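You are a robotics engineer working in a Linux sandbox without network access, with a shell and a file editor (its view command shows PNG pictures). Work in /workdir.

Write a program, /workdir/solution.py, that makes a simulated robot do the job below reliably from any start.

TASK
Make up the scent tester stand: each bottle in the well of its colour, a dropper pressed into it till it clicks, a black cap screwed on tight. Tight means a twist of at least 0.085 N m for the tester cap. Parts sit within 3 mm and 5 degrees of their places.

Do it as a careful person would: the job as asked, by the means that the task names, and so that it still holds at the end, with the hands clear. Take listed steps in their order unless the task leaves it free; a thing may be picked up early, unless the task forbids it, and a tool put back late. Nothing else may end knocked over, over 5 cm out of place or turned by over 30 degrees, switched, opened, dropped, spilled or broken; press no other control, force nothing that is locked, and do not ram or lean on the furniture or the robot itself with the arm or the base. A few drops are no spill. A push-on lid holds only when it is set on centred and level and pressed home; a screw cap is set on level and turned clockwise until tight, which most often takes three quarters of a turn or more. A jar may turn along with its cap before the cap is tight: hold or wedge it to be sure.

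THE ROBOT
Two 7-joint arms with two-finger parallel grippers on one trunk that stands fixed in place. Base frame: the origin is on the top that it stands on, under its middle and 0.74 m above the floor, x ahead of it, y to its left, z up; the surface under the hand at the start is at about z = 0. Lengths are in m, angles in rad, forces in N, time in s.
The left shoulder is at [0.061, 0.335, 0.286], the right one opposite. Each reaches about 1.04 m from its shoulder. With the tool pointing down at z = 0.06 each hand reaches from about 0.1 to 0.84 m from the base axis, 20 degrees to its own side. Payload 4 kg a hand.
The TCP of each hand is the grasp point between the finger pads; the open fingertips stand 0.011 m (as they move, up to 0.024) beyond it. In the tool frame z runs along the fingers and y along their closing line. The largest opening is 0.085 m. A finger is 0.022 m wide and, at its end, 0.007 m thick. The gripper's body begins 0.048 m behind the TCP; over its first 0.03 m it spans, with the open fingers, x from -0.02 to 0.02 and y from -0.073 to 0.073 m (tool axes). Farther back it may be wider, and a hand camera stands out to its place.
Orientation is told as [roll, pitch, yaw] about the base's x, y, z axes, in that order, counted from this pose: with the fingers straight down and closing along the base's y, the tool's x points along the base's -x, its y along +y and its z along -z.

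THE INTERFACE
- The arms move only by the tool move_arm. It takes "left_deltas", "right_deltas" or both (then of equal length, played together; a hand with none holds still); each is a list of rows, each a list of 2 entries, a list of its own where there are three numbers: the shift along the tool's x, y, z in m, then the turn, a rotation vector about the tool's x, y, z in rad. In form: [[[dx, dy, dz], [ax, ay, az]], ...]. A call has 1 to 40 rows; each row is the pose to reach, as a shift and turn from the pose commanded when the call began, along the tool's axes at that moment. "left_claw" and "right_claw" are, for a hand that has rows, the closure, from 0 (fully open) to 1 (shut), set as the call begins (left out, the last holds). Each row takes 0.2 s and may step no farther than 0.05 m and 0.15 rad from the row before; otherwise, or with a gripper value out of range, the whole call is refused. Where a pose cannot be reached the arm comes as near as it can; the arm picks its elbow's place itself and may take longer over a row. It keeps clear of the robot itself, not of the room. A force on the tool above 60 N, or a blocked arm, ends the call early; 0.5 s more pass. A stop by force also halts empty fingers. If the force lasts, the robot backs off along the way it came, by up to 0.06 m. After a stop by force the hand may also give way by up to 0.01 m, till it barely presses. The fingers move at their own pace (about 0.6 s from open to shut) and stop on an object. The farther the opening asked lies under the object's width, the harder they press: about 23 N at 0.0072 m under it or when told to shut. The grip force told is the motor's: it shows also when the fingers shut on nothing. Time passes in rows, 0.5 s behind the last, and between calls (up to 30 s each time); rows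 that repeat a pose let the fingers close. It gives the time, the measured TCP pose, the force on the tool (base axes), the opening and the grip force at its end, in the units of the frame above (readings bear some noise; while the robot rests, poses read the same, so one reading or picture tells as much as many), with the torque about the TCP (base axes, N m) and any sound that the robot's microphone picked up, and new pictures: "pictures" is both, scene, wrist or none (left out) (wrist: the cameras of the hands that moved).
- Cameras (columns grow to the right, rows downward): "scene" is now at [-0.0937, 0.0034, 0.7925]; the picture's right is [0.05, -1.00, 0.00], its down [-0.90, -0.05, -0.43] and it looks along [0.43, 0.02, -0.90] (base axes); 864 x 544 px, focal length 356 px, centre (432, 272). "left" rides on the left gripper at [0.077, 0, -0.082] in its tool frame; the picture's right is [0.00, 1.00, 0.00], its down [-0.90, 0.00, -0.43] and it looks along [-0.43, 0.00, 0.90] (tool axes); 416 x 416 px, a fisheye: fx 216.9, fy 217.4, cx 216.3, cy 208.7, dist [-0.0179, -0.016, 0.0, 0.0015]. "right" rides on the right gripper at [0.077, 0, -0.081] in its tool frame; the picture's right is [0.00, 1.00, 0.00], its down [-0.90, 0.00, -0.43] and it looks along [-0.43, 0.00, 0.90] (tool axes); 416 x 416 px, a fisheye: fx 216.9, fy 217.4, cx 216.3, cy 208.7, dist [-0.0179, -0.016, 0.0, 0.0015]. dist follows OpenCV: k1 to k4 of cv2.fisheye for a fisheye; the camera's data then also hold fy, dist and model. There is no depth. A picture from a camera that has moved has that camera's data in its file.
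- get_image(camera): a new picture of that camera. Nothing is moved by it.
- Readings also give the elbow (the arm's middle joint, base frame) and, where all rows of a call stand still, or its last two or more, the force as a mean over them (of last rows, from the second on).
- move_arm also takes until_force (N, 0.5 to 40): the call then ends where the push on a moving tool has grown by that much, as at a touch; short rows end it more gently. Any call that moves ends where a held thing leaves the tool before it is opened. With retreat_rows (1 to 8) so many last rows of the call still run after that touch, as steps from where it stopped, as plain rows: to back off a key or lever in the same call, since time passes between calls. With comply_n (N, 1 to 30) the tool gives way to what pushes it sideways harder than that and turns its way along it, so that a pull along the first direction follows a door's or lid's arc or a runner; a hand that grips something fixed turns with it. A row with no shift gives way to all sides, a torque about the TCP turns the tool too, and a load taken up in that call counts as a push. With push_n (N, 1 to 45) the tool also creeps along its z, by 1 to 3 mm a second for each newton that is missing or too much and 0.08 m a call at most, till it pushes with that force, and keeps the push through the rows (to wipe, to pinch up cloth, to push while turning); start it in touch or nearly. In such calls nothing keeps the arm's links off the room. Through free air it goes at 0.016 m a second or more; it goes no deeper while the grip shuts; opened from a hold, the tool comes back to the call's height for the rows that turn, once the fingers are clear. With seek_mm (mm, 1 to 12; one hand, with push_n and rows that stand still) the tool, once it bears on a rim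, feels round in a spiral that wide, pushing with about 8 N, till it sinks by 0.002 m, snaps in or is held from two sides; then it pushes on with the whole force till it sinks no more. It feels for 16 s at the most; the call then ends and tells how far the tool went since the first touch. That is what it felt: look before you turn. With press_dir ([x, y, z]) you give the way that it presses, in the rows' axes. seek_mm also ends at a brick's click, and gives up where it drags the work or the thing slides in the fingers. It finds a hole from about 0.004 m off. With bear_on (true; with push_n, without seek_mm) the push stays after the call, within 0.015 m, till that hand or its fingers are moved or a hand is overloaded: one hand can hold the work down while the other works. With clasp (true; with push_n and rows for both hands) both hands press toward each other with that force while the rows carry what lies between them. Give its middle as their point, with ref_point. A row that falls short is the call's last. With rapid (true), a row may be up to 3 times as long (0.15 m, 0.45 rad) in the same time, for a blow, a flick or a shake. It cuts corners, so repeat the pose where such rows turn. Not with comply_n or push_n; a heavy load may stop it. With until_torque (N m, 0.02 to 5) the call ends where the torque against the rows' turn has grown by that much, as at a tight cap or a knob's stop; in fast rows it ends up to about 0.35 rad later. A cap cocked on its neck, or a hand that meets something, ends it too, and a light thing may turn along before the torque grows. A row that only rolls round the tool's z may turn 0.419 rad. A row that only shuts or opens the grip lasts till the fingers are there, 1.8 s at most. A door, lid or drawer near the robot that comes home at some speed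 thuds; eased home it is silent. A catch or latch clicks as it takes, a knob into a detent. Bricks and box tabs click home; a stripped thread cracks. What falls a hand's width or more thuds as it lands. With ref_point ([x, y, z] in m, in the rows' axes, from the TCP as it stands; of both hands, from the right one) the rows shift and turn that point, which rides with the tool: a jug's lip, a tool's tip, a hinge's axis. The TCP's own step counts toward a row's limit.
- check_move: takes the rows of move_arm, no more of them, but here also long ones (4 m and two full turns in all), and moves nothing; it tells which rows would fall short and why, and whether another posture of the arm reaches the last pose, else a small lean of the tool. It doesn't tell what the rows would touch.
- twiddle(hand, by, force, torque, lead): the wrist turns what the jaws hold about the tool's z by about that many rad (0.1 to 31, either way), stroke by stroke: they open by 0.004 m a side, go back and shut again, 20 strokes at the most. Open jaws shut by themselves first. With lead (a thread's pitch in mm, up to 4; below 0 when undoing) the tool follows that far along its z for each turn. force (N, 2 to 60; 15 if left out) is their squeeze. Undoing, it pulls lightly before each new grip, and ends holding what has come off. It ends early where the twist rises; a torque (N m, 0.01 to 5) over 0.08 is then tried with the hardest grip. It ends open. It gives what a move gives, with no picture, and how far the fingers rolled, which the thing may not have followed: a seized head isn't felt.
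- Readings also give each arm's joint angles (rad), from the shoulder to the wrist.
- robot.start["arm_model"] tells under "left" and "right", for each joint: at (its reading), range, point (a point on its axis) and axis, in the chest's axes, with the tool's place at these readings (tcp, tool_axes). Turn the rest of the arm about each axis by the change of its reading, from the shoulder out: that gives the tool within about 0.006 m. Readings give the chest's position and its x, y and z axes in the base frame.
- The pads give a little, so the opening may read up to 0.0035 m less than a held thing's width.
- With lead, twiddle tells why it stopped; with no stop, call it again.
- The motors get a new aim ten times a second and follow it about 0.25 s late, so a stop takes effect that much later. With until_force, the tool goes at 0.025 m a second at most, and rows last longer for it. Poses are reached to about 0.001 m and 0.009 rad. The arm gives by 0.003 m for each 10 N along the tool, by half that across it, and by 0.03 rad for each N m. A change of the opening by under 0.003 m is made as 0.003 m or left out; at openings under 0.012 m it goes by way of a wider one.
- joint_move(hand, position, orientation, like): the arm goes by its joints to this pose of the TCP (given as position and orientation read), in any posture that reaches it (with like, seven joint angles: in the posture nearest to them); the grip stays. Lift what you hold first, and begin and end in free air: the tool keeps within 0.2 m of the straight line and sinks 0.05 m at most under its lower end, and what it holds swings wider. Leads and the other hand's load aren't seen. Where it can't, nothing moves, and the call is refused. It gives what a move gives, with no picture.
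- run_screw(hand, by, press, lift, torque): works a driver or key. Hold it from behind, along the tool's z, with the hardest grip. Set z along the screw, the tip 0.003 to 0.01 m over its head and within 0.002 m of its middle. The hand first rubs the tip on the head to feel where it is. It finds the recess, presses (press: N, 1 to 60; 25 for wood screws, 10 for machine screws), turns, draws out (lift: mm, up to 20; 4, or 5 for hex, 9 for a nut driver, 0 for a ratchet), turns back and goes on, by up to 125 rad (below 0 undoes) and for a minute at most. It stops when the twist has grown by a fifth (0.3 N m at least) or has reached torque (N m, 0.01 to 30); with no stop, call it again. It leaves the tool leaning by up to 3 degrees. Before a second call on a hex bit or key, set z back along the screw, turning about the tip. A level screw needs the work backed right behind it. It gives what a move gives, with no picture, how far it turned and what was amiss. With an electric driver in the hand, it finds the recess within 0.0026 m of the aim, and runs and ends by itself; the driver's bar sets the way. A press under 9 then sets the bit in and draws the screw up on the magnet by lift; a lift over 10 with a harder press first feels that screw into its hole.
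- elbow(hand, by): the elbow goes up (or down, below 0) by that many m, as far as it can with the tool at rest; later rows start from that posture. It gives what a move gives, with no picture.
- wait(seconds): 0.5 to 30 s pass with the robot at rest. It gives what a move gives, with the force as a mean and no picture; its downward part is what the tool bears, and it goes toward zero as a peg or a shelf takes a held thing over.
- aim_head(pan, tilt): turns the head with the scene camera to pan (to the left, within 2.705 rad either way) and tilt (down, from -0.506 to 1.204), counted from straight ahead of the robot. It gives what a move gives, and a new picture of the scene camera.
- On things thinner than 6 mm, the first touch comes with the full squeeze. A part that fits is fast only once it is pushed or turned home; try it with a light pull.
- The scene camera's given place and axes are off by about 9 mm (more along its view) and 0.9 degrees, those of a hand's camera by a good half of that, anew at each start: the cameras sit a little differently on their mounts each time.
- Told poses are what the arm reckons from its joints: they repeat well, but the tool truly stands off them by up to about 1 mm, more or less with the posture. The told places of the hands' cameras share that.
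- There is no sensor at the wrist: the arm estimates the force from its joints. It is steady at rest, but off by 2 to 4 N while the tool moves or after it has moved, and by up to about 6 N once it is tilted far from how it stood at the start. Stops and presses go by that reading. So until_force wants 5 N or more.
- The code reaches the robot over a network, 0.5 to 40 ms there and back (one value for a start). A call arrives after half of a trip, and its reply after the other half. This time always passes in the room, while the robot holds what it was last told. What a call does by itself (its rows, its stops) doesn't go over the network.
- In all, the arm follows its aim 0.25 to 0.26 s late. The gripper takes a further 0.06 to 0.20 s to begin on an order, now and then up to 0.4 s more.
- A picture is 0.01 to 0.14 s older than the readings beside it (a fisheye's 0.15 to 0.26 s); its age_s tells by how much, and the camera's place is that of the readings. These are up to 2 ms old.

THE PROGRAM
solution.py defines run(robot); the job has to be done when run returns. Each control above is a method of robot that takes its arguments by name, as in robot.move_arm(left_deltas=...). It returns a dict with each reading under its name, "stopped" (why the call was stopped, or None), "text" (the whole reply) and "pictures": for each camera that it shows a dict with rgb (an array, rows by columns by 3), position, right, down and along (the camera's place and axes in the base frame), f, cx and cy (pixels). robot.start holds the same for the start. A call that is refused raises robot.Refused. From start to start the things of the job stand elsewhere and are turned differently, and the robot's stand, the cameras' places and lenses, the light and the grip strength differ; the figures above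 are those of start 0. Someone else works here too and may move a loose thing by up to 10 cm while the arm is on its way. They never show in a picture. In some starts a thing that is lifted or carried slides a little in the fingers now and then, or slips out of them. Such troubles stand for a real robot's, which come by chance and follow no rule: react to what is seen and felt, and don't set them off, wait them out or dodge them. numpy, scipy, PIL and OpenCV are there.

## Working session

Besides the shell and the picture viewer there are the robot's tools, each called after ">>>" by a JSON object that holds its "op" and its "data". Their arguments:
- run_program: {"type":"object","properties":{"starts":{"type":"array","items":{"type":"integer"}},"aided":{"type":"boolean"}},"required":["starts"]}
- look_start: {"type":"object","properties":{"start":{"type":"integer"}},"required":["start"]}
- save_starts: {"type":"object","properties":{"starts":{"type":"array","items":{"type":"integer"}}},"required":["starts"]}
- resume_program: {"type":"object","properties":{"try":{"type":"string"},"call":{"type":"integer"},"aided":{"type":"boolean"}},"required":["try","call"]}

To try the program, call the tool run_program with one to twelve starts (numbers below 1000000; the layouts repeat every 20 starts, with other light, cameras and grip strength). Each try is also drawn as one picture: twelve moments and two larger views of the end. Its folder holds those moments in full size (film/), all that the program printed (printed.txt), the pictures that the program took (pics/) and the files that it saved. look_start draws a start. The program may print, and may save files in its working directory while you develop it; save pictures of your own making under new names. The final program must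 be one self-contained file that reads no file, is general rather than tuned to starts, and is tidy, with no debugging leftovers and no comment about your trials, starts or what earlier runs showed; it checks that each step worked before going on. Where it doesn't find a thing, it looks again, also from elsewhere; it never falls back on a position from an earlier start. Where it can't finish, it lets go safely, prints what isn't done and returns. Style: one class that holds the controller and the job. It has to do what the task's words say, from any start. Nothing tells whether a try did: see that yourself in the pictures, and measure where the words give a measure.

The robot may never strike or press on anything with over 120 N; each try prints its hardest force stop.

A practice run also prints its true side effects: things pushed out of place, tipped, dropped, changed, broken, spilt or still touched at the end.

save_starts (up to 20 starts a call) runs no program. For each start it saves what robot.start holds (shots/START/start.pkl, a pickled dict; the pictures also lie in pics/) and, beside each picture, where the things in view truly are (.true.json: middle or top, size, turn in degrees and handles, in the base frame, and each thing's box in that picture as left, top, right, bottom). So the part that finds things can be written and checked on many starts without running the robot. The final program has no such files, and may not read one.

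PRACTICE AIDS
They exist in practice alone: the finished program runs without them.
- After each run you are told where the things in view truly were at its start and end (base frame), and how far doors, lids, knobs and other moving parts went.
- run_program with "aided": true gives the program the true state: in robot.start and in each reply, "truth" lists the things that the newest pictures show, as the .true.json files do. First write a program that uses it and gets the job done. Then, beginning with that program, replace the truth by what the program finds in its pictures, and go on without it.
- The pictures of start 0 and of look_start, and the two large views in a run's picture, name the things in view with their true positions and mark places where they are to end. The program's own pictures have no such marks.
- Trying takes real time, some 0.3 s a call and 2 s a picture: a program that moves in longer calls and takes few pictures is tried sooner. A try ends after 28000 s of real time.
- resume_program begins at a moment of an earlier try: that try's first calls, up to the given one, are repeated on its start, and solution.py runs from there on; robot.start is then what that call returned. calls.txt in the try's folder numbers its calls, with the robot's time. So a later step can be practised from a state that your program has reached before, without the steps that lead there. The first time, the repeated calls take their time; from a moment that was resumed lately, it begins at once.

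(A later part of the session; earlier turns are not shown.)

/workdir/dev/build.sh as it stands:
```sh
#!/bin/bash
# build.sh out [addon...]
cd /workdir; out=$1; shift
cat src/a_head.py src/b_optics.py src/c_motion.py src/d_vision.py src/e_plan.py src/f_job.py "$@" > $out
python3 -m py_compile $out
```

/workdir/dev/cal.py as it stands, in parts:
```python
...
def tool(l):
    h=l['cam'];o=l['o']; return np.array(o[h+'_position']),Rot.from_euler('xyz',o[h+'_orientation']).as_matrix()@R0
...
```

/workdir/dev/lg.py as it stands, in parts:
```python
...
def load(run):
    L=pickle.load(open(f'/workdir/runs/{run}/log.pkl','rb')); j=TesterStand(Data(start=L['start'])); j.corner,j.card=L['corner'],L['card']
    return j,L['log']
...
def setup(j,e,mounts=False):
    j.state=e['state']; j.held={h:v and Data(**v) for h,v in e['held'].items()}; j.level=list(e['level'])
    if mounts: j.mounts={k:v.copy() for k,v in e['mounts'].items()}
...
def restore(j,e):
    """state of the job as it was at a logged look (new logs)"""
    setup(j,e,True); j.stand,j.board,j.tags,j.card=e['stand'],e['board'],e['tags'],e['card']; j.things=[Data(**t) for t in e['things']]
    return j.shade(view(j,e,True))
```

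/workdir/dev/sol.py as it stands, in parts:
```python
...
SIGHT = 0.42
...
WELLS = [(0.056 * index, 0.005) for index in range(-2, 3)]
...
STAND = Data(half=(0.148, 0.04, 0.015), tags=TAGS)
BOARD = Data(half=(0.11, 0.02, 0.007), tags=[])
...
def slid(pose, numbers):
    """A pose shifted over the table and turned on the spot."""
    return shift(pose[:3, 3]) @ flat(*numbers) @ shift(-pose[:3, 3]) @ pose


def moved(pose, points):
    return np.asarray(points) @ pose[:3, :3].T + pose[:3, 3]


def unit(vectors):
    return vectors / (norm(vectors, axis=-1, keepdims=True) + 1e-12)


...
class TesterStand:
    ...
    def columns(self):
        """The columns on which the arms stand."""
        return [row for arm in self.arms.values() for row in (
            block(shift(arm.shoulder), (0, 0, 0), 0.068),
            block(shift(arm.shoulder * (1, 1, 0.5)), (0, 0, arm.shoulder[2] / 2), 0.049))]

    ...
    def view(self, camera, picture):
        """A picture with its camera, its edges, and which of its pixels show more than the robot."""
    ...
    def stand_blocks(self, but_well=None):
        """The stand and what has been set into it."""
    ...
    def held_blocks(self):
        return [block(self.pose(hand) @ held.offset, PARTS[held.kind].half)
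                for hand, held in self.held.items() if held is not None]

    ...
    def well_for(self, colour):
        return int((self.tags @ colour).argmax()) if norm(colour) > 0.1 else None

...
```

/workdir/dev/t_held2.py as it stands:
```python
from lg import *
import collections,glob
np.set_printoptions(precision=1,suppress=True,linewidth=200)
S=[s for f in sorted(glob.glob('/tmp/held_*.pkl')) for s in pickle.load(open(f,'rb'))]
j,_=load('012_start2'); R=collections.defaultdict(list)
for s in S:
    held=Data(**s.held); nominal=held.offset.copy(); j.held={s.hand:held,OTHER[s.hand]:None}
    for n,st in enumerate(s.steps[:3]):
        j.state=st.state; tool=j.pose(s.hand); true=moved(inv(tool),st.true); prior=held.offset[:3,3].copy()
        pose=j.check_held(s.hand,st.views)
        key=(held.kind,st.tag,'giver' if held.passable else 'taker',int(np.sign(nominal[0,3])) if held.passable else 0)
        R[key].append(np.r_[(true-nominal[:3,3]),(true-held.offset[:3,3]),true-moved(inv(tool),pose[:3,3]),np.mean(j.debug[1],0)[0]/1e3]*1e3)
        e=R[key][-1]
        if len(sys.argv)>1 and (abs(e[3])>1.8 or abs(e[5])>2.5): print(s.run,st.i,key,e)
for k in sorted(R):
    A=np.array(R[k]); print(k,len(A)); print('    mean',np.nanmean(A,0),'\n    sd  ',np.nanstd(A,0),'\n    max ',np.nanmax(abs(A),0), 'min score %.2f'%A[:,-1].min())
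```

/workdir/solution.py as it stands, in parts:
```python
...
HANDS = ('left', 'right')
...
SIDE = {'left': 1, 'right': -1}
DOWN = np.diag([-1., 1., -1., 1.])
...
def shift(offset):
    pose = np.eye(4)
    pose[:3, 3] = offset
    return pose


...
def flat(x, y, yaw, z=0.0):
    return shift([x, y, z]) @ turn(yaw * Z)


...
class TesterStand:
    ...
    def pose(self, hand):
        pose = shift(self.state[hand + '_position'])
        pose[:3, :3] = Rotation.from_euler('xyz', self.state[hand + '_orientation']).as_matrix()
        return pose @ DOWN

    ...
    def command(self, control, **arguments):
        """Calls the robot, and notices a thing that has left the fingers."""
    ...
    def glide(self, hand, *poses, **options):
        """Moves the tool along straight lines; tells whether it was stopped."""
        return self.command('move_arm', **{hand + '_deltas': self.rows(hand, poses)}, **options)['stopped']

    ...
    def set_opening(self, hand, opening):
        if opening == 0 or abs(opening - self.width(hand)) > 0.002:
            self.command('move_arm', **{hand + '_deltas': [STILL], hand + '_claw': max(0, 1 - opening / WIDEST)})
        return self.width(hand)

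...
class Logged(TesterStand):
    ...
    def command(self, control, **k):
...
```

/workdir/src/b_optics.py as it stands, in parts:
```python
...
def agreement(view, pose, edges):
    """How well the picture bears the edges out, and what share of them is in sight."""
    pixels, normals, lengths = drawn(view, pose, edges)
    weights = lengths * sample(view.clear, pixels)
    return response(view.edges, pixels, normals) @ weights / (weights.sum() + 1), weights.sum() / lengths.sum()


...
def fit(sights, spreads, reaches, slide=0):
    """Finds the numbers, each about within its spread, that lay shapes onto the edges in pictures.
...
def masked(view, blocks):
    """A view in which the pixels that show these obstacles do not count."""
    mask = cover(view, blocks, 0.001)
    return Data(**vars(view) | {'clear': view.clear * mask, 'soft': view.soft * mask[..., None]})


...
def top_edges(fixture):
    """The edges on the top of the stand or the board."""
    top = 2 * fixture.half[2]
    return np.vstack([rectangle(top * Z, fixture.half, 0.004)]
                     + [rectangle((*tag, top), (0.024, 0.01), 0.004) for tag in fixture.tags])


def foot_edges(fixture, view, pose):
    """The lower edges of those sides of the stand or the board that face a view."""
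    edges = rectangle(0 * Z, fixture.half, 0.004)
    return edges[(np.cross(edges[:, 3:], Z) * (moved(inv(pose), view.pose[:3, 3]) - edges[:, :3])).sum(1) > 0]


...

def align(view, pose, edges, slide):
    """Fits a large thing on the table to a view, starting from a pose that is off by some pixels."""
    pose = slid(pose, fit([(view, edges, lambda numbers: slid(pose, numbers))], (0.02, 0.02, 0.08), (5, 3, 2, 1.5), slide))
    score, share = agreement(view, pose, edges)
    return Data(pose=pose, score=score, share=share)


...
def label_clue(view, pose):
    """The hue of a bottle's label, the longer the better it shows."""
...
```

```bash
cd /workdir/dev; export OMP_NUM_THREADS=1; ls -la /tmp/held_*; python3 t_held2.py v
```

```text
-rw-r--r-- 1 agent agent 284446591 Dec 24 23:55 /tmp/held_012_start2.pkl
-rw-r--r-- 1 agent agent 313682832 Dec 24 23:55 /tmp/held_012_start6.pkl
start2 128 ('cap', 'pick', 'giver', 1) [ 2.1 -0.1 -0.1  2.1 -0.1 -0.8  2.1 -0.1 -0.8  1.1]
start2 138 ('cap', 'pick', 'giver', 1) [ 1.9 -0.1 -0.7  1.9 -0.1 -0.5  1.9 -0.1 -0.5  1.1]
start3 34 ('bottle', 'pick', 'taker', 0) [ 2.2  0.9  0.3  2.2  0.9 -0.8  2.2  0.9 -0.8  0.6]
start4 56 ('dropper', 'pick', 'giver', -1) [ 0.7 -0.7 -0.9 -0.1 -0.7  2.5 -0.1 -0.7  2.5  0.3]
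start4 105 ('dropper', 'hand_over', 'taker', 0) [-0.5 -0.4 -0.7  2.1 -0.4 -1.8  2.2 -0.3 -1.6  0.4]
start4 106 ('dropper', 'line_up', 'taker', 0) [-0.9 -0.3 -1.4  1.6 -0.3 -2.7  1.6 -0.3 -2.7  0.5]
start4 107 ('dropper', 'line_up', 'taker', 0) [-0.5  0.1 -0.6  2.1  0.1 -2.1  2.1  0.1 -2.1  0.5]
start5 28 ('bottle', 'pick', 'taker', 0) [ 1.8  0.1  0.6  1.8  0.1 -0.5  1.8  0.1 -0.5  0.6]
start5 36 ('bottle', 'line_up', 'taker', 0) [ 1.9 -0.  -0.5  1.9 -0.  -0.2  1.9 -0.  -0.2  0.7]
start6 46 ('dropper', 'pick', 'giver', -1) [-1.2  0.5  0.5 -1.7  0.5  2.8 -1.7  0.5  2.8  0.6]
start6 48 ('dropper', 'hand_over', 'giver', -1) [-0.2  0.1  0.   2.   0.1 -0.4  2.   0.2 -0.2  0.5]
start6 129 ('cap', 'pick', 'giver', 1) [ 1.9 -0.3  0.3  1.9 -0.3  0.5  1.9 -0.3  0.5  1.2]
start7 41 ('bottle', 'line_up', 'taker', 0) [ 1.3 -0.5  0.1  2.2 -0.5 -1.5  2.2 -0.5 -1.5  0.4]
start9 36 ('bottle', 'line_up', 'taker', 0) [ 1.8  0.  -0.2  1.9  0.   0.1  1.9  0.   0.1  0.7]
start9 100 ('dropper', 'hand_over', 'giver', -1) [ 0.5 -1.1 -2.1  2.1 -1.1 -1.1  2.4 -1.8 -1.1  0.6]
start9 102 ('dropper', 'hand_over', 'giver', -1) [-0.  -0.2 -2.6  2.8 -0.2 -2.9  3.  -0.7 -2.7  0.5]
start9 109 ('dropper', 'pick', 'giver', -1) [-0.3 -0.1 -0.8 -1.3 -0.1  3.4 -1.3 -0.1  3.4  0.4]
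('bottle', 'hand_over', 'giver', 1) 1
    mean [-1.4  0.  -1.4 -1.   0.  -0.3 -0.7  0.4  0.1  0.7] 
    sd   [0. 0. 0. 0. 0. 0. 0. 0. 0. 0.] 
    max  [1.4 0.  1.4 1.  0.  0.3 0.7 0.4 0.1 0.7] min score 0.71
('bottle', 'hand_over', 'taker', 0) 1
    mean [-0.3  0.5  0.6 -0.2  0.5  0.9 -0.2  0.6  1.   0.6] 
    sd   [0. 0. 0. 0. 0. 0. 0. 0. 0. 0.] 
    max  [0.3 0.5 0.6 0.2 0.5 0.9 0.2 0.6 1.  0.6] min score 0.65
('bottle', 'line_up', 'taker', 0) 80
    mean [0.5 0.  0.1 0.6 0.  0.4 0.6 0.  0.4 0.6] 
    sd   [0.7 0.4 0.9 0.7 0.4 0.9 0.7 0.4 0.9 0.1] 
    max  [1.9 1.1 4.5 2.2 1.1 2.1 2.2 1.1 2.1 0.7] min score 0.24
('bottle', 'pick', 'giver', 1) 1
    mean [-0.  -0.5 -0.8 -0.  -0.5  0.7 -0.  -0.5  0.7  0.7] 
    sd   [0. 0. 0. 0. 0. 0. 0. 0. 0. 0.] 
    max  [0.  0.5 0.8 0.  0.5 0.7 0.  0.5 0.7 0.7] min score 0.72
('bottle', 'pick', 'taker', 0) 40
    mean [ 0.5 -0.1  0.   0.5 -0.1  0.4  0.5 -0.1  0.4  0.7] 
    sd   [0.7 0.4 0.6 0.7 0.4 0.7 0.7 0.4 0.7 0.1] 
    max  [2.2 1.2 1.1 2.2 1.2 1.4 2.2 1.2 1.4 0.8] min score 0.30
('cap', 'hand_over', 'giver', -1) 11
    mean [-0.1  0.1 -0.1 -0.1  0.1  0.3 -0.2 -0.1  0.3  0.9] 
    sd   [0.8 0.3 0.6 0.6 0.3 0.7 0.5 0.4 0.8 0.1] 
    max  [1.4 0.7 1.  1.1 0.7 1.9 1.1 0.7 2.  1. ] min score 0.61
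('cap', 'hand_over', 'giver', 1) 24
    mean [ 0.6 -0.  -0.1  0.6 -0.   0.3  0.6 -0.   0.   1. ] 
    sd   [0.6 0.3 0.6 0.6 0.3 0.3 0.5 0.3 0.4 0.1] 
    max  [1.6 0.6 1.1 1.5 0.6 1.  1.5 0.8 1.  1.2] min score 0.73
('cap', 'hand_over', 'taker', 0) 35
    mean [-0.1  0.  -0.3  0.2  0.  -0.6  0.1  0.1 -0.5  1. ] 
    sd   [0.5 0.4 0.7 0.3 0.4 0.4 0.4 0.5 0.5 0.1] 
    max  [1.4 0.9 1.4 0.7 0.9 1.4 1.  1.1 1.6 1.2] min score 0.67
('cap', 'line_up', 'taker', 0) 70
    mean [ 0.1 -0.1 -0.1  0.4 -0.1 -0.5  0.4 -0.1 -0.5  0.7] 
    sd   [0.8 0.4 0.6 0.5 0.4 0.5 0.5 0.4 0.5 0.2] 
    max  [2.4 1.1 1.9 1.6 1.1 1.6 1.6 1.1 1.6 1. ] min score 0.27
('cap', 'pick', 'giver', -1) 11
    mean [-0.4  0.   0.1 -0.4  0.   0.5 -0.4  0.   0.5  0.8] 
    sd   [0.7 0.4 0.6 0.6 0.4 0.8 0.6 0.4 0.8 0.2] 
    max  [1.2 0.8 1.4 1.2 0.8 2.1 1.2 0.8 2.1 1.1] min score 0.46
('cap', 'pick', 'giver', 1) 24
    mean [ 0.7  0.  -0.2  0.7  0.   0.2  0.7  0.   0.2  1.1] 
    sd   [0.8 0.3 0.4 0.8 0.3 0.6 0.8 0.3 0.6 0.1] 
    max  [2.1 0.8 1.1 2.1 0.8 1.3 2.1 0.8 1.3 1.3] min score 1.02
('cap', 'pick', 'taker', 0) 2
    mean [ 0.6  0.2 -0.7  0.2  0.2  1.1  0.2  0.2  1.1  1.1] 
    sd   [0.5 0.2 0.4 0.2 0.2 0.5 0.2 0.2 0.5 0.1] 
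    max  [1.1 0.4 1.1 0.4 0.4 1.6 0.4 0.4 1.6 1.2] min score 1.01
('dropper', 'hand_over', 'giver', -1) 10
    mean [ 0.  -0.1 -1.2  1.5 -0.1 -0.5  1.5 -0.3 -0.5  0.6] 
    sd   [0.4 0.6 0.9 0.8 0.6 0.9 0.9 0.8 0.9 0.1] 
    max  [0.8 1.1 2.6 2.8 1.1 2.9 3.  1.8 2.7 0.8] min score 0.51
('dropper', 'hand_over', 'giver', 1) 33
    mean [ 0.3  0.  -0.7  0.4  0.   0.   0.3 -0.1 -0.   0.6] 
    sd   [0.6 0.6 0.7 0.5 0.6 0.5 0.5 0.6 0.5 0.1] 
    max  [1.7 1.2 2.9 1.3 1.2 1.2 1.2 1.3 1.3 0.7] min score 0.36
('dropper', 'hand_over', 'taker', 0) 41
    mean [ 0.1 -0.1  0.3  0.5 -0.1  0.2  0.4 -0.1  0.2  0.5] 
    sd   [0.7 0.4 0.9 0.5 0.4 0.7 0.5 0.4 0.7 0.1] 
    max  [1.9 0.8 2.  2.1 0.8 1.9 2.2 0.9 1.8 0.8] min score 0.36
('dropper', 'line_up', 'taker', 0) 82
    mean [-0.   0.1  0.4  0.3  0.1  0.1  0.3  0.1  0.1  0.5] 
    sd   [0.8 0.6 1.  0.6 0.6 0.8 0.6 0.6 0.8 0.1] 
    max  [2.6 1.4 3.7 2.1 1.4 2.7 2.1 1.4 2.7 0.7] min score 0.26
('dropper', 'pick', 'giver', -1) 9
    mean [-0.  -0.3 -0.8 -0.4 -0.3  1.6 -0.4 -0.3  1.6  0.5] 
    sd   [0.7 0.5 0.6 0.7 0.5 1.  0.7 0.5 1.  0.1] 
    max  [1.2 0.8 1.7 1.7 0.8 3.4 1.7 0.8 3.4 0.7] min score 0.33
('dropper', 'pick', 'giver', 1) 33
    mean [ 0.3 -0.1 -0.7  0.4 -0.1 -0.2  0.4 -0.1 -0.2  0.4] 
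    sd   [0.6 0.6 0.7 0.5 0.6 0.8 0.5 0.6 0.8 0.1] 
    max  [1.7 1.1 2.4 1.7 1.1 2.4 1.7 1.1 2.4 0.7] min score 0.16
('dropper', 'pick', 'taker', 0) 1
    mean [-0.5  0.4 -0.8 -0.5  0.4  0.5 -0.5  0.4  0.5  0.6] 
    sd   [0. 0. 0. 0. 0. 0. 0. 0. 0. 0.] 
    max  [0.5 0.4 0.8 0.5 0.4 0.5 0.5 0.4 0.5 0.6] min score 0.55
```

```bash
cd /workdir/dev; export OMP_NUM_THREADS=1; cat > t_col.py <<'E'
from lg import *
np.set_printoptions(precision=2,suppress=True,linewidth=200)
for r in sys.argv[1:]:
    j,L=load(r); out=[]
    for e in L:
        if e['tag']=='pick':
            h=e['held'][e['camera']]
            if h['kind']=='bottle':
                a=np.degrees(np.arccos(np.clip(e['tags']@unit(h['clues']),-1,1))); s=np.sort(a)
                out.append('%d: %2.0f/%3.0f n%4.1f'%(h['well'] if h['well'] is not None else -1,s[0],s[1],norm(h['clues'])))
    print(r,' | '.join(sorted(out)))
print(np.degrees(np.arccos(np.clip(e['tags']@e['tags'].T,-1,1))))
E
python3 t_col.py 012_start{2,3,4,5,6,7,8,9}; awk '$1>605 && $1<665' ../runs/012_start9/trace.txt | grep "set_opening<hand_over\|HELD" | cut -c1-150
```

```text
012_start2 0:  0/ 22 n 7.6 | 1:  2/ 24 n 9.6 | 2:  1/ 42 n 6.7 | 3:  0/ 61 n 0.9 | 4:  1/115 n 6.6
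012_start3 0:  2/ 19 n 1.7 | 1:  2/ 22 n13.3 | 2:  1/ 40 n 2.2 | 3:  8/ 54 n 5.8 | 4:  1/116 n 5.9
012_start4 0:  0/ 19 n10.6 | 1:  1/ 20 n 8.7 | 2:  2/ 44 n 7.0 | 3:  2/ 62 n 2.8 | 4:  1/115 n 9.9
012_start5 0:  2/ 19 n 7.1 | 1:  1/ 22 n10.9 | 2:  1/ 44 n 3.5 | 3:  7/ 57 n 2.9 | 4:  3/115 n 2.5
012_start6 0:  2/ 18 n10.2 | 1:  5/ 25 n 6.3 | 2:  2/ 41 n 2.4 | 3:  4/ 59 n 3.8 | 4:  3/115 n 7.4
012_start7 0:  1/ 20 n 9.0 | 1:  2/ 22 n 4.9 | 2:  1/ 45 n 4.0 | 3:  6/ 58 n 2.2 | 4:  1/114 n 1.2
012_start8 0:  2/ 18 n 8.5 | 1:  4/ 24 n17.4 | 2:  1/ 41 n 4.6 | 3:  3/ 61 n 3.9 | 4:  1/115 n 2.5
012_start9 -1:  0/ 20 n 6.6 | 0:  0/ 20 n15.4 | 1:  3/ 23 n11.1 | 2:  0/ 41 n 4.1 | 3:  7/ 56 n 2.2 | 4:  0/118 n 6.2
[[  0.    20.04  41.76  82.55 158.96]
 [ 20.04   0.02  61.79  62.51 179.  ]
 [ 41.76  61.79   0.   124.3  117.21]
 [ 82.55  62.51 124.3    0.   118.49]
 [158.96 179.   117.21 118.49   0.  ]]
  611.2    set_opening<hand_over<advance l dt 0.9 [0.39, 0.0654, 0.2173] w 0.0284 F [-1.2, -1.2, 0.4] q [0.06, 0.39, -0.0, 2.18, -1.21, 0.98, 0.87]   
  613.4 HELD right dropper 2 change [-2.6, -0.0, 0.8] turn -8.8 err [-121.9, -101.1, 273.3] tilt 42.6 0 score [[0.56, 0.46], [0.68, 0.38]]
  617.0    set_opening<hand_over<advance l dt 1.1 [0.3893, 0.0203, 0.1853] w 0.0092 F [-1.9, 2.0, 1.2] q [0.26, 0.41, -0.04, 2.14, -1.19, 0.75, 0.68] 
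  618.1    set_opening<hand_over<advance l dt 1.1 [0.3891, 0.0193, 0.1842] w 0.0279 F [-2.4, 0.4, 0.6] q [0.26, 0.41, -0.04, 2.14, -1.19, 0.75, 0.68] 
  621.1    set_opening<hand_over<advance l dt 1.1 [0.3899, 0.0209, 0.1878] w 0.0048 F [-0.7, 1.9, 3.4] q [0.26, 0.4, -0.04, 2.13, -1.17, 0.75, 0.65]  
  622.0    set_opening<hand_over<advance l dt 0.9 [0.3895, 0.0201, 0.1869] w 0.0279 F [0.0, -0.4, 1.3] q [0.26, 0.4, -0.04, 2.13, -1.17, 0.75, 0.65]  
  634.0 HELD right dropper 2 change [-1.2, 0.0, 1.7] turn 1.0 err [-143.8, -100.4, 263.0] tilt 47.8 0 score [[0.68, 0.41], [0.4, 0.57]]
  637.8    set_opening<hand_over<advance l dt 1.3 [0.3898, 0.0202, 0.183] w 0.0048 F [-3.3, 1.4, 3.9] q [0.17, 0.46, -0.09, 2.17, -1.31, 0.8, 0.86]   
  638.9    set_opening<hand_over<advance l dt 1.1 [0.3896, 0.0191, 0.181] w 0.0279 F [-2.1, -0.5, 0.3] q [0.17, 0.46, -0.09, 2.17, -1.31, 0.8, 0.86]  
  642.0    set_opening<hand_over<advance l dt 1.1 [0.3892, 0.0214, 0.1829] w 0.0048 F [-1.9, 0.3, 2.3] q [0.16, 0.46, -0.09, 2.17, -1.3, 0.8, 0.86]   
  642.9    set_opening<hand_over<advance l dt 0.9 [0.3892, 0.0217, 0.1825] w 0.0279 F [-1.8, -0.2, 1.1] q [0.16, 0.46, -0.09, 2.17, -1.3, 0.8, 0.86]  
  654.9 HELD right dropper 2 change [1.7, -0.0, -1.3] turn 1.0 err [-90.1, -101.2, 207.2] tilt 48.4 0 score [[0.69, 0.39], [0.4, 0.46]]
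  658.5    set_opening<hand_over<advance l dt 1.1 [0.3907, 0.0977, 0.1822] w 0.0048 F [-1.9, 2.6, 3.4] q [-0.06, 0.45, -0.09, 2.2, -1.16, 0.91, 0.92] 
  659.4    set_opening<hand_over<advance l dt 0.9 [0.3908, 0.0958, 0.1814] w 0.0279 F [-1.6, -1.6, 0.4] q [-0.07, 0.46, -0.09, 2.2, -1.16, 0.91, 0.94]
  662.4    set_opening<hand_over<advance l dt 1.1 [0.3904, 0.0979, 0.1835] w 0.0048 F [-1.1, 0.3, 1.0] q [-0.07, 0.45, -0.09, 2.2, -1.15, 0.91, 0.92] 
  663.5    set_opening<hand_over<advance l dt 1.1 [0.3903, 0.0979, 0.1834] w 0.0279 F [-0.8, -0.3, -0.2] q [-0.07, 0.45, -0.09, 2.2, -1.15, 0.91, 0.92
```

```bash
cd /workdir/dev; export OMP_NUM_THREADS=1; cat > t_col2.py <<'E'
from lg import *
np.set_printoptions(precision=2,suppress=True,linewidth=200)
for r in sys.argv[1:]:
    j,L=load(r); out=[]
    for e in L:
        if e['tag']=='pick':
            h=e['held'][e['camera']]
            if h['kind']=='bottle':
                v=restore(j,e); c=label_clue(v,v.tool@h['offset']); w=j.well_for(h['clues'])
                a=np.degrees(np.arccos(np.clip(e['tags']@unit(c),-1,1)))
                out.append('%d: %2.0f/%3.0f n%4.1f'%(w,a[w],np.delete(a,w).min(),norm(c)))
    print(r,' | '.join(sorted(out)))
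E
python3 t_col2.py 012_start{2,3,4,5,6,7,8,9}
```

```text
012_start2 0:  0/ 22 n 1.6 | 1:  1/ 22 n 1.8 | 2:  4/ 39 n 1.7 | 3:  0/ 61 n 0.7 | 4:  1/113 n 1.2
012_start3 0:  1/ 19 n 1.8 | 1:  2/ 19 n 2.1 | 2:  1/ 39 n 1.1 | 3:  6/ 56 n 0.7 | 4:  0/115 n 1.9
012_start4 0:  1/ 20 n 3.0 | 1:  0/ 19 n 1.8 | 2:  2/ 41 n 0.9 | 3:  3/ 67 n 0.6 | 4:  1/117 n 0.3
012_start5 0:  1/ 20 n 2.9 | 1:  1/ 20 n 3.5 | 2:  2/ 41 n 1.0 | 3:  7/ 58 n 0.7 | 4:  1/111 n 1.1
012_start6 0:  2/ 19 n 1.6 | 1:  3/ 18 n 1.9 | 2:  3/ 38 n 1.0 | 3:  3/ 60 n 1.1 | 4:  1/113 n 1.2
012_start7 0:  1/ 20 n 0.6 | 1: 90/ 90 n 0.0 | 2:  4/ 40 n 1.1 | 3:  6/ 58 n 1.2 | 4:  1/111 n 1.1
012_start8 0:  1/ 19 n 4.3 | 1:  1/ 21 n 1.9 | 2:  2/ 40 n 1.0 | 3:  7/ 57 n 0.7 | 4:  1/114 n 1.1
012_start9 0:  0/ 20 n 4.4 | 0:  2/ 18 n 0.8 | 1:  0/ 20 n 2.2 | 2:  2/ 40 n 1.1 | 3:  3/ 60 n 0.7 | 4:  3/114 n 2.0
```

```bash
cd /workdir; grep -rh "fingers rolled" runs/00[6-9]*/printed.txt runs/010*/printed.txt | head -5 | cut -c1-600; grep -n "rolled" dev/e*.py dev/base*.py | head; awk '$1>238 && $1<262' runs/012_start9/trace.txt | cut -c1-330
```

```text
210.0 [0.1603, 0.048, 0.115] -0.892 [0.3, 0.1, 1.0] [-0.1, 0.21, -0.19] 0.0392 ['fingers rolled: 6.493', 'strokes: 4', 'stopped: the twist at the wrist rose to the torque asked for']
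221.9 [0.1598, 0.0484, 0.1153] -1.189 [0.4, -0.5, 0.2] [0.19, 0.04, -0.21] 0.0387 ['fingers rolled: 0.209', 'strokes: 2', 'stopped: the twist at the wrist rose to the torque asked for']
  238.4 LOOK 38 left close_in
  238.4 PLAN bottle [0.203, 0.404, 0.037] left well 0 cost 1.65 lean 30 open 0.052 pass False off [0.0089, 0.0, 0.0207]
  241.2    glide<reach<go_on l dt 2.8 [0.2033, 0.4062, 0.107] w 0.0519 F [-0.1, 0.0, 1.4] q [-0.91, 0.43, 0.01, 2.35, -0.29, 0.87, -0.19]   
  242.2 LOOK 39 left close_in
  242.2 PLAN bottle [0.203, 0.405, 0.037] left well 0 cost 1.67 lean 30 open 0.052 pass False off [0.0089, 0.0, 0.0207]
  244.1    glide<reach<go_on l dt 1.9 [0.2038, 0.4066, 0.1071] w 0.0519 F [-1.3, 0.9, 0.5] q [-0.89, 0.43, 0.01, 2.34, -0.28, 0.88, -0.2]   
  244.1 PICK bottle jasmine tester well 0 err [0.6, -0.3, 0.0] clues [5.24, 3.2, -8.44] yaw 76 -104.0
  246.5    glide<feel_to<pick l dt 2.4 [0.2027, 0.407, 0.0603] w 0.0519 F [-1.8, 0.4, 1.3] q [-0.92, 0.58, -0.03, 2.38, -0.3, 0.69, -0.15]  {'until_force': 10.0} 
  247.4    set_opening<pick<pick l dt 0.9 [0.2026, 0.4071, 0.0603] w 0.0299 F [-1.5, -0.1, 0.8] q [-0.92, 0.58, -0.03, 2.37, -0.3, 0.69, -0.15]   
  248.8    glide<reach<pick l dt 1.4 [0.2029, 0.407, 0.1717] w 0.0 F [-1.0, 0.0, -0.4] q [-0.89, 0.24, 0.02, 2.26, -0.23, 1.12, -0.27]   ['stopped in row 4 (left hand): the held thing left the tool; the commanded pose is now the measured one']
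  248.8 SETBACK RuntimeError('the bottle slipped out of the left hand') ['advance', 'pick', 'pick', 'reach', 'glide', 'command', 'command']
  253.1    swing<travel<attempt l dt 4.3 [0.2231, 0.4164, 0.169] w 0.0 F [-0.1, -0.3, 1.2] q [-0.58, 0.11, 0.08, 2.31, -0.12, 0.97, -1.5] dq 0.07  
  257.4    swing<travel<attempt l dt 4.3 [0.2629, 0.4157, 0.1799] w 0.0 F [-0.3, -0.3, 1.1] q [-0.39, -0.02, 0.02, 2.35, -0.0, 0.81, -2.73] dq 0.02  
  258.7    set_opening<look_at<look_over l dt 1.3 [0.2629, 0.4157, 0.1798] w 0.0851 F [-0.5, -0.1, 1.4] q [-0.39, -0.02, 0.02, 2.35, -0.0, 0.81, -2.73]   
  259.7 LOOK 40 left look_at
  259.7 PLAN bottle [0.265, 0.359, 0.015] right well None cost 5.88 lean 30 open 0.052 pass False off [0.0045, 0.0, 0.0129]
```

```bash
cd /workdir; cat > dev/e8.py <<'E'


class Probe(TesterStand):
    def work(self):
        r = self.command('twiddle', hand='left', by=0.5, force=20, torque=0.13, lead=3.0)
        print({k: v for k, v in r.items() if not k.startswith(('left', 'right', 'chest', 'text'))})
        self.set_opening('left', 0.03)
        rng = np.random.default_rng(1)
        for hand in HANDS:
            rows = []
            for n in range(8):
                goal = flat(rng.uniform(.28, .45), SIDE[hand] * rng.uniform(.15, .3), rng.uniform(-1, 1), 0.12) @ DOWN
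                self.glide(hand, shift(0.06 * Z) @ goal)
                self.command('wait', seconds=0.5)
                self.glide(hand, shift(0.034 * Z) @ goal)
                self.command('wait', seconds=0.5)
                a = self.pose(hand)[:3, 3] - goal[:3, 3]
                if n % 2:
                    self.glide(hand, shift(0.034 * Z) @ goal)
                    b = self.pose(hand)[:3, 3] - goal[:3, 3]
                    self.glide(hand, goal, until_force=7)
                else:
                    b = a
                    self.glide(hand, shift(0.02 * Z) @ goal, goal, until_force=7)
                c = self.pose(hand)[:3, 3] - goal[:3, 3]
                print(hand, n % 2, (np.r_[a[:2], b[:2], c] * 1000).round(1))


def run(robot):
    Probe(robot).work()
E
dev/build.sh solution.py dev/e8.py
```

```text
(no output)
```

>>> {"op": "run_program", "data": {"starts": [6], "aided": true}}

```text
start 6: the program ran to its end; ended at 112 s after 90 calls; force stops 0; side effects: none; picture: runs/013_start6/film.png
truly, at the start (base frame, m): tester stand middle [0.408, -0.038, 0.015], turned -85.0 degrees; jasmine tester middle [0.475, 0.195, 0.037], turned 144.0 degrees; orange tester middle [0.297, -0.024, 0.037], turned -73.0 degrees; apple tester middle [0.134, 0.195, 0.037], turned 73.0 degrees; peony tester middle [0.304, 0.324, 0.037], turned 128.0 degrees; sandalwood tester middle [0.349, 0.157, 0.037], turned 44.0 degrees; dropper insert middle [0.38, -0.366, 0.007], turned 105.0 degrees; tester cap middle [0.267, -0.548, 0.013], turned -138.0 degrees; dropper insert middle [0.325, -0.356, 0.007], turned -126.0 degrees; tester cap middle [0.191, -0.038, 0.013], turned 161.0 degrees; dropper insert middle [0.229, 0.032,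 0.007], turned -180.0 degrees; tester cap middle [0.208, -0.222, 0.013], turned 8.0 degrees; dropper insert middle [0.316, -0.169, 0.007], turned 124.0 degrees; tester cap middle [0.172, -0.374, 0.013], turned 177.0 degrees; dropper insert middle [0.501, 0.064, 0.007], turned 55.0 degrees; tester cap middle [0.254, -0.391, 0.013], turned -176.0 degrees
truly, at the end (base frame, m): tester stand middle [0.408, -0.038, 0.015], turned -85.0 degrees; jasmine tester middle [0.475, 0.195, 0.037], turned 144.0 degrees; orange tester middle [0.297, -0.024, 0.037], turned -73.0 degrees; apple tester middle [0.134, 0.195, 0.037], turned 73.0 degrees; peony tester middle [0.304, 0.324, 0.037], turned 128.0 degrees; sandalwood tester middle [0.349, 0.157, 0.037], turned 44.0 degrees; dropper insert middle [0.38, -0.366, 0.007], turned 105.0 degrees; tester cap middle [0.267, -0.548, 0.013], turned -138.0 degrees; dropper insert middle [0.325, -0.356, 0.007], turned -126.0 degrees; tester cap middle [0.191, -0.038, 0.013], turned 161.0 degrees; dropper insert middle [0.229, 0.032, 0.007], turned -180.0 degrees; tester cap middle [0.208, -0.222, 0.013], turned 8.0 degrees; dropper insert middle [0.316, -0.169, 0.007], turned 124.0 degrees; tester cap middle [0.172, -0.374, 0.013], turned 177.0 degrees; dropper insert middle [0.501, 0.064, 0.007], turned 55.0 degrees; tester cap middle [0.254, -0.391, 0.013], turned -176.0 degrees
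op_z': [0.0, 0.074]}, {'name': 'peony tester', 'centre': [0.304, 0.324, 0.037], 'size': [0.03, 0.03, 0.074], 'yaw': 128.0, 'tilt': 0, 'foot_top_z': [0.0, 0.074]}, {'name': 'sandalwood tester', 'centre': [0.349, 0.157, 0.037], 'size': [0.03, 0.03, 0.074], 'yaw': 44.0, 'tilt': 0, 'foot_top_z': [0.0, 0.074]}, {'name': 'dropper insert', 'centre': [0.38, -0.366, 0.007], 'size': [0.017, 0.017, 0.024], 'yaw': 105.0, 'tilt': 102, 'foot_top_z': [-0.005, 0.02]}, {'name': 'tester cap', 'centre': [0.267, -0.548, 0.013], 'size': [0.026, 0.026, 0.035], 'yaw': -138.0, 'tilt': 90, 'foot_top_z': [0.0, 0.026]}, {'name': 'dropper insert', 'centre': [0.325, -0.356, 0.007], 'size': [0.017, 0.017, 0.024], 'yaw': -126.0, 'tilt': 102, 'foot_top_z': [-0.005, 0.02]}, {'name': 'tester cap', 'centre': [0.191, -0.038, 0.013], 'size': [0.026, 0.026, 0.035], 'yaw': 161.0, 'tilt': 90, 'foot_top_z': [0.0, 0.026]}, {'name': 'dropper insert', 'centre': [0.229, 0.032, 0.007], 'size': [0.017, 0.017, 0.024], 'yaw': -180.0, 'tilt': 102, 'foot_top_z': [-0.005, 0.02]}, {'name': 'tester cap', 'centre': [0.208, -0.222, 0.013], 'size': [0.026, 0.026, 0.035], 'yaw': 8.0, 'tilt': 90, 'foot_top_z': [0.0, 0.026]}, {'name': 'dropper insert', 'centre': [0.316, -0.169, 0.007], 'size': [0.017, 0.017, 0.024], 'yaw': 124.0, 'tilt': 102, 'foot_top_z': [-0.005, 0.02]}, {'name': 'tester cap', 'centre': [0.172, -0.374, 0.013], 'size': [0.026, 0.026, 0.035], 'yaw': 177.0, 'tilt': 90, 'foot_top_z': [0.0, 0.026]}, {'name': 'dropper insert', 'centre': [0.501, 0.064, 0.007], 'size': [0.017, 0.017, 0.024], 'yaw': 55.0, 'tilt': 102, 'foot_top_z': [-0.005, 0.02]}, {'name': 'tester cap', 'centre': [0.254, -0.391, 0.013], 'size': [0.026, 0.026, 0.035], 'yaw': -176.0, 'tilt': 90, 'foot_top_z': [0.0, 0.026]}], 'pictures': {}}
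left 0 [-0.6  0.4 -0.6  0.4 -0.8 -0.4 -0.5]
left 1 [ 0.3  0.   0.3  0.  -0.7  0.7  0. ]
left 0 [-0.1 -0.3 -0.1 -0.3  0.2  0.1 -0.1]
left 1 [ 0.  -0.2  0.  -0.3  0.1  0.7  0.4]
left 0 [-0.2  0.1 -0.2  0.1  0.3 -0.2  0. ]
left 1 [ 0.4  0.2  0.4  0.2 -0.8 -0.3  0. ]
left 0 [-0.3  0.4 -0.3  0.4  0.3 -0.8 -0.1]
left 1 [-0.7 -0.2  0.5  0.7 -0.5 -0.2  0.3]
right 0 [ 0.8  0.3  0.8  0.3 -0.7 -0.7 -0.5]
right 1 [ 0.4 -0.1 -0.9  0.4  0.5  0.2  0.3]
right 0 [ 0.5  0.3  0.5  0.3 -0.3 -0.2 -0.1]
right 1 [ 0.1  0.5  0.1  0.5  0.1 -1.  -0.2]
right 0 [-0.1 -0.3 -0.1 -0.3 -0.1 -0.9  0.1]
right 1 [-0.3 -0.8  0.3  0.8  1.   0.3  0.4]
right 0 [-0.6 -0.3 -0.6 -0.3  0.1 -0.4 -0.3]
right 1 [-0.   0.2 -0.   0.2 -0.  -0.2 -0.7]
```

```bash
cd /workdir; head -1 runs/013_start6/printed.txt | cut -c1-300
```

```text
{'stopped': 'the jaws are shut, and hold nothing', 't': 3.0, 'head pan, tilt': [-0.236, 1.052], 'fingers rolled': 0.0, 'strokes': 0, 'truth': [{'name': 'tester stand', 'centre': [0.408, -0.038, 0.015], 'size': [0.296, 0.08, 0.03], 'yaw': -85.0, 'tilt': 0, 'foot_top_z': [0.0, 0.03]}, {'name': 'jasmin
```

```bash
cd /workdir; python3 - <<'E'
p='src/b_optics.py'; s=open(p).read()
s=s.replace('''def align(view, pose, edges, slide):
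    """Fits a large thing on the table to a view, starting from a pose that is off by some pixels."""
    pose = slid(pose, fit([(view, edges, lambda numbers: slid(pose, numbers))], (0.02, 0.02, 0.08), (5, 3, 2, 1.5), slide))
''','''def align(view, pose, edges, slide, doubt=0.02):
    """Fits a large thing on the table to a view, starting from a pose that is off by some pixels."""
    pose = slid(pose, fit([(view, edges, lambda numbers: slid(pose, numbers))],
                          (doubt, doubt, 8 * doubt), (5, 3, 2, 1.5), slide))
''')
open(p,'w').write(s)
E
dev/build.sh dev/sol.py; cd dev; cat > t_st4.py <<'E'
from lg import *
import collections
np.set_printoptions(precision=2,suppress=True,linewidth=200)
R=collections.defaultdict(list); rng=np.random.default_rng(0)
for r in sys.argv[1:]:
    j,L=load(r); cur={}
    for i,e in enumerate(L):
        if e['tag'] not in('line_up','close_in','look_at','set_down') or e['tags'] is None: continue
        setup(j,e,True); j.stand=e['stand']; j.board=e['board']; v=view(j,e,True)
        for name,fx,pose in (('stand',STAND,j.stand),('board',BOARD,j.board)):
            st=[s for e2 in L[:i+1] for s in e2['truth'] if 'stand' in s['name']][-1]
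            true=flat(*st['centre'][:2],np.radians(st['yaw']))
            if fx is BOARD: true=np.median([e2['board'] for e2 in L[:100] if e2['board'] is not None],axis=0)
            pose=cur.setdefault(name,pose)
            if pose is None or norm(pose[:3,3]-v.pose[:3,3])>SIGHT: continue
            mv=masked(v,j.stand_blocks()[fx is STAND:]+j.held_blocks()+j.columns())
            def go(pose):
                ed=top_edges(fx); f=align(mv,pose,np.vstack([ed,foot_edges(fx,v,pose)]),3,.0005)
                return f.pose,*agreement(mv,f.pose,ed),*agreement(mv,f.pose,ed[ed[:,3]==0])
            b=go(pose)
            if b[2]<.35: continue
            cur[name]=b[0]
            row=[norm(b[0][:2,3]-true[:2,3])*1e3,*b[1:],norm(pose[:3,3]-v.pose[:3,3])]
            R[name].append(row)
            if e['tag']=='line_up' and fx is STAND:
                w=(*WELLS[e['held'][e['camera']]['well']],0); R['aim'].append((v.tool[:3,:3].T@(moved(b[0],w)-moved(true,w)))[:2]*1e3)
            if row[0]>4 or row[1]<.38 or (row[3]<.25 and fx is STAND): print(r,i,name,np.array(row))
            if fx is STAND:
                d=rng.uniform(.015,.1)*rng.choice([-1,1]); c=go(pose@flat(d,rng.normal()*.003,rng.normal()*.02))
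                if c[2]>.35 and norm(c[0][:2,3]-true[:2,3])>.006: R[name+' slid'].append(c[1:])
for k,A in R.items():
    A=np.array(A); print(k,len(A)); print(np.percentile(A,[0,2,10,50,90,98,100],axis=0))
E
export OMP_NUM_THREADS=1; (python3 t_st4.py 012_start{2,3,4,5} > /tmp/a.txt &  python3 t_st4.py 012_start{6,7,8,9} > /tmp/b.txt; wait); cat /tmp/a.txt /tmp/b.txt
```

```text
012_start4 18 board [4.48 0.54 0.35 0.73 0.57 0.41]
012_start4 44 board [3.09 0.35 0.53 0.46 1.   0.42]
stand 169
[[0.02 0.44 0.36 0.4  0.11 0.17]
 [0.15 0.54 0.38 0.59 0.28 0.18]
 [0.22 0.61 0.44 0.87 0.39 0.21]
 [0.54 0.79 0.65 1.21 0.56 0.28]
 [1.25 0.94 0.83 1.38 0.83 0.34]
 [1.9  1.04 0.92 1.44 0.98 0.41]
 [2.36 1.1  1.   1.58 1.   0.42]]
stand slid 158
[[-0.06  0.36 -0.21  0.14]
 [ 0.08  0.39 -0.17  0.19]
 [ 0.17  0.46 -0.07  0.3 ]
 [ 0.35  0.65  0.04  0.54]
 [ 0.6   0.85  0.44  0.87]
 [ 0.72  0.95  0.7   1.  ]
 [ 0.91  1.    1.1   1.  ]]
board 144
[[ 0.03  0.35  0.35 -0.02  0.    0.15]
 [ 0.16  0.54  0.35  0.    0.16  0.17]
 [ 0.33  0.68  0.43  0.46  0.45  0.22]
 [ 0.93  0.95  0.8   0.94  0.73  0.32]
 [ 2.71  1.16  1.    1.13  1.    0.4 ]
 [ 3.06  1.31  1.    1.26  1.    0.41]
 [ 4.48  1.33  1.    1.35  1.    0.42]]
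aim 120
[[-0.95 -1.34]
 [-0.8  -1.08]
 [-0.62 -0.69]
 [-0.05 -0.2 ]
 [ 0.47  0.47]
 [ 0.59  0.74]
 [ 1.08  1.04]]
012_start7 96 board [ 0.93  0.35  0.69 -0.06  0.58  0.34]
stand 148
[[0.11 0.42 0.35 0.36 0.27 0.16]
 [0.14 0.49 0.37 0.51 0.3  0.19]
 [0.33 0.64 0.42 0.78 0.37 0.23]
 [0.69 0.8  0.63 1.1  0.56 0.27]
 [1.25 1.02 0.79 1.4  0.81 0.32]
 [1.75 1.08 0.88 1.54 0.9  0.4 ]
 [2.73 1.15 0.95 1.57 0.93 0.41]]
stand slid 133
[[-0.03  0.35 -0.14  0.11]
 [ 0.04  0.36 -0.12  0.19]
 [ 0.16  0.43 -0.05  0.33]
 [ 0.36  0.63  0.05  0.56]
 [ 0.59  0.79  0.41  0.83]
 [ 0.71  0.88  0.6   0.89]
 [ 0.79  0.95  1.04  0.96]]
board 112
[[ 0.1   0.35  0.36 -0.06  0.    0.15]
 [ 0.15  0.55  0.38  0.06  0.16  0.17]
 [ 0.22  0.63  0.46  0.35  0.41  0.2 ]
 [ 0.65  0.87  0.74  0.82  0.55  0.29]
 [ 1.21  1.11  1.    1.05  1.    0.37]
 [ 1.76  1.16  1.    1.14  1.    0.41]
 [ 1.8   1.2   1.    1.22  1.    0.42]]
aim 119
[[-1.6  -0.79]
 [-1.17 -0.74]
 [-0.83 -0.57]
 [-0.26  0.19]
 [ 0.38  0.67]
 [ 0.93  0.86]
 [ 1.06  0.94]]
```

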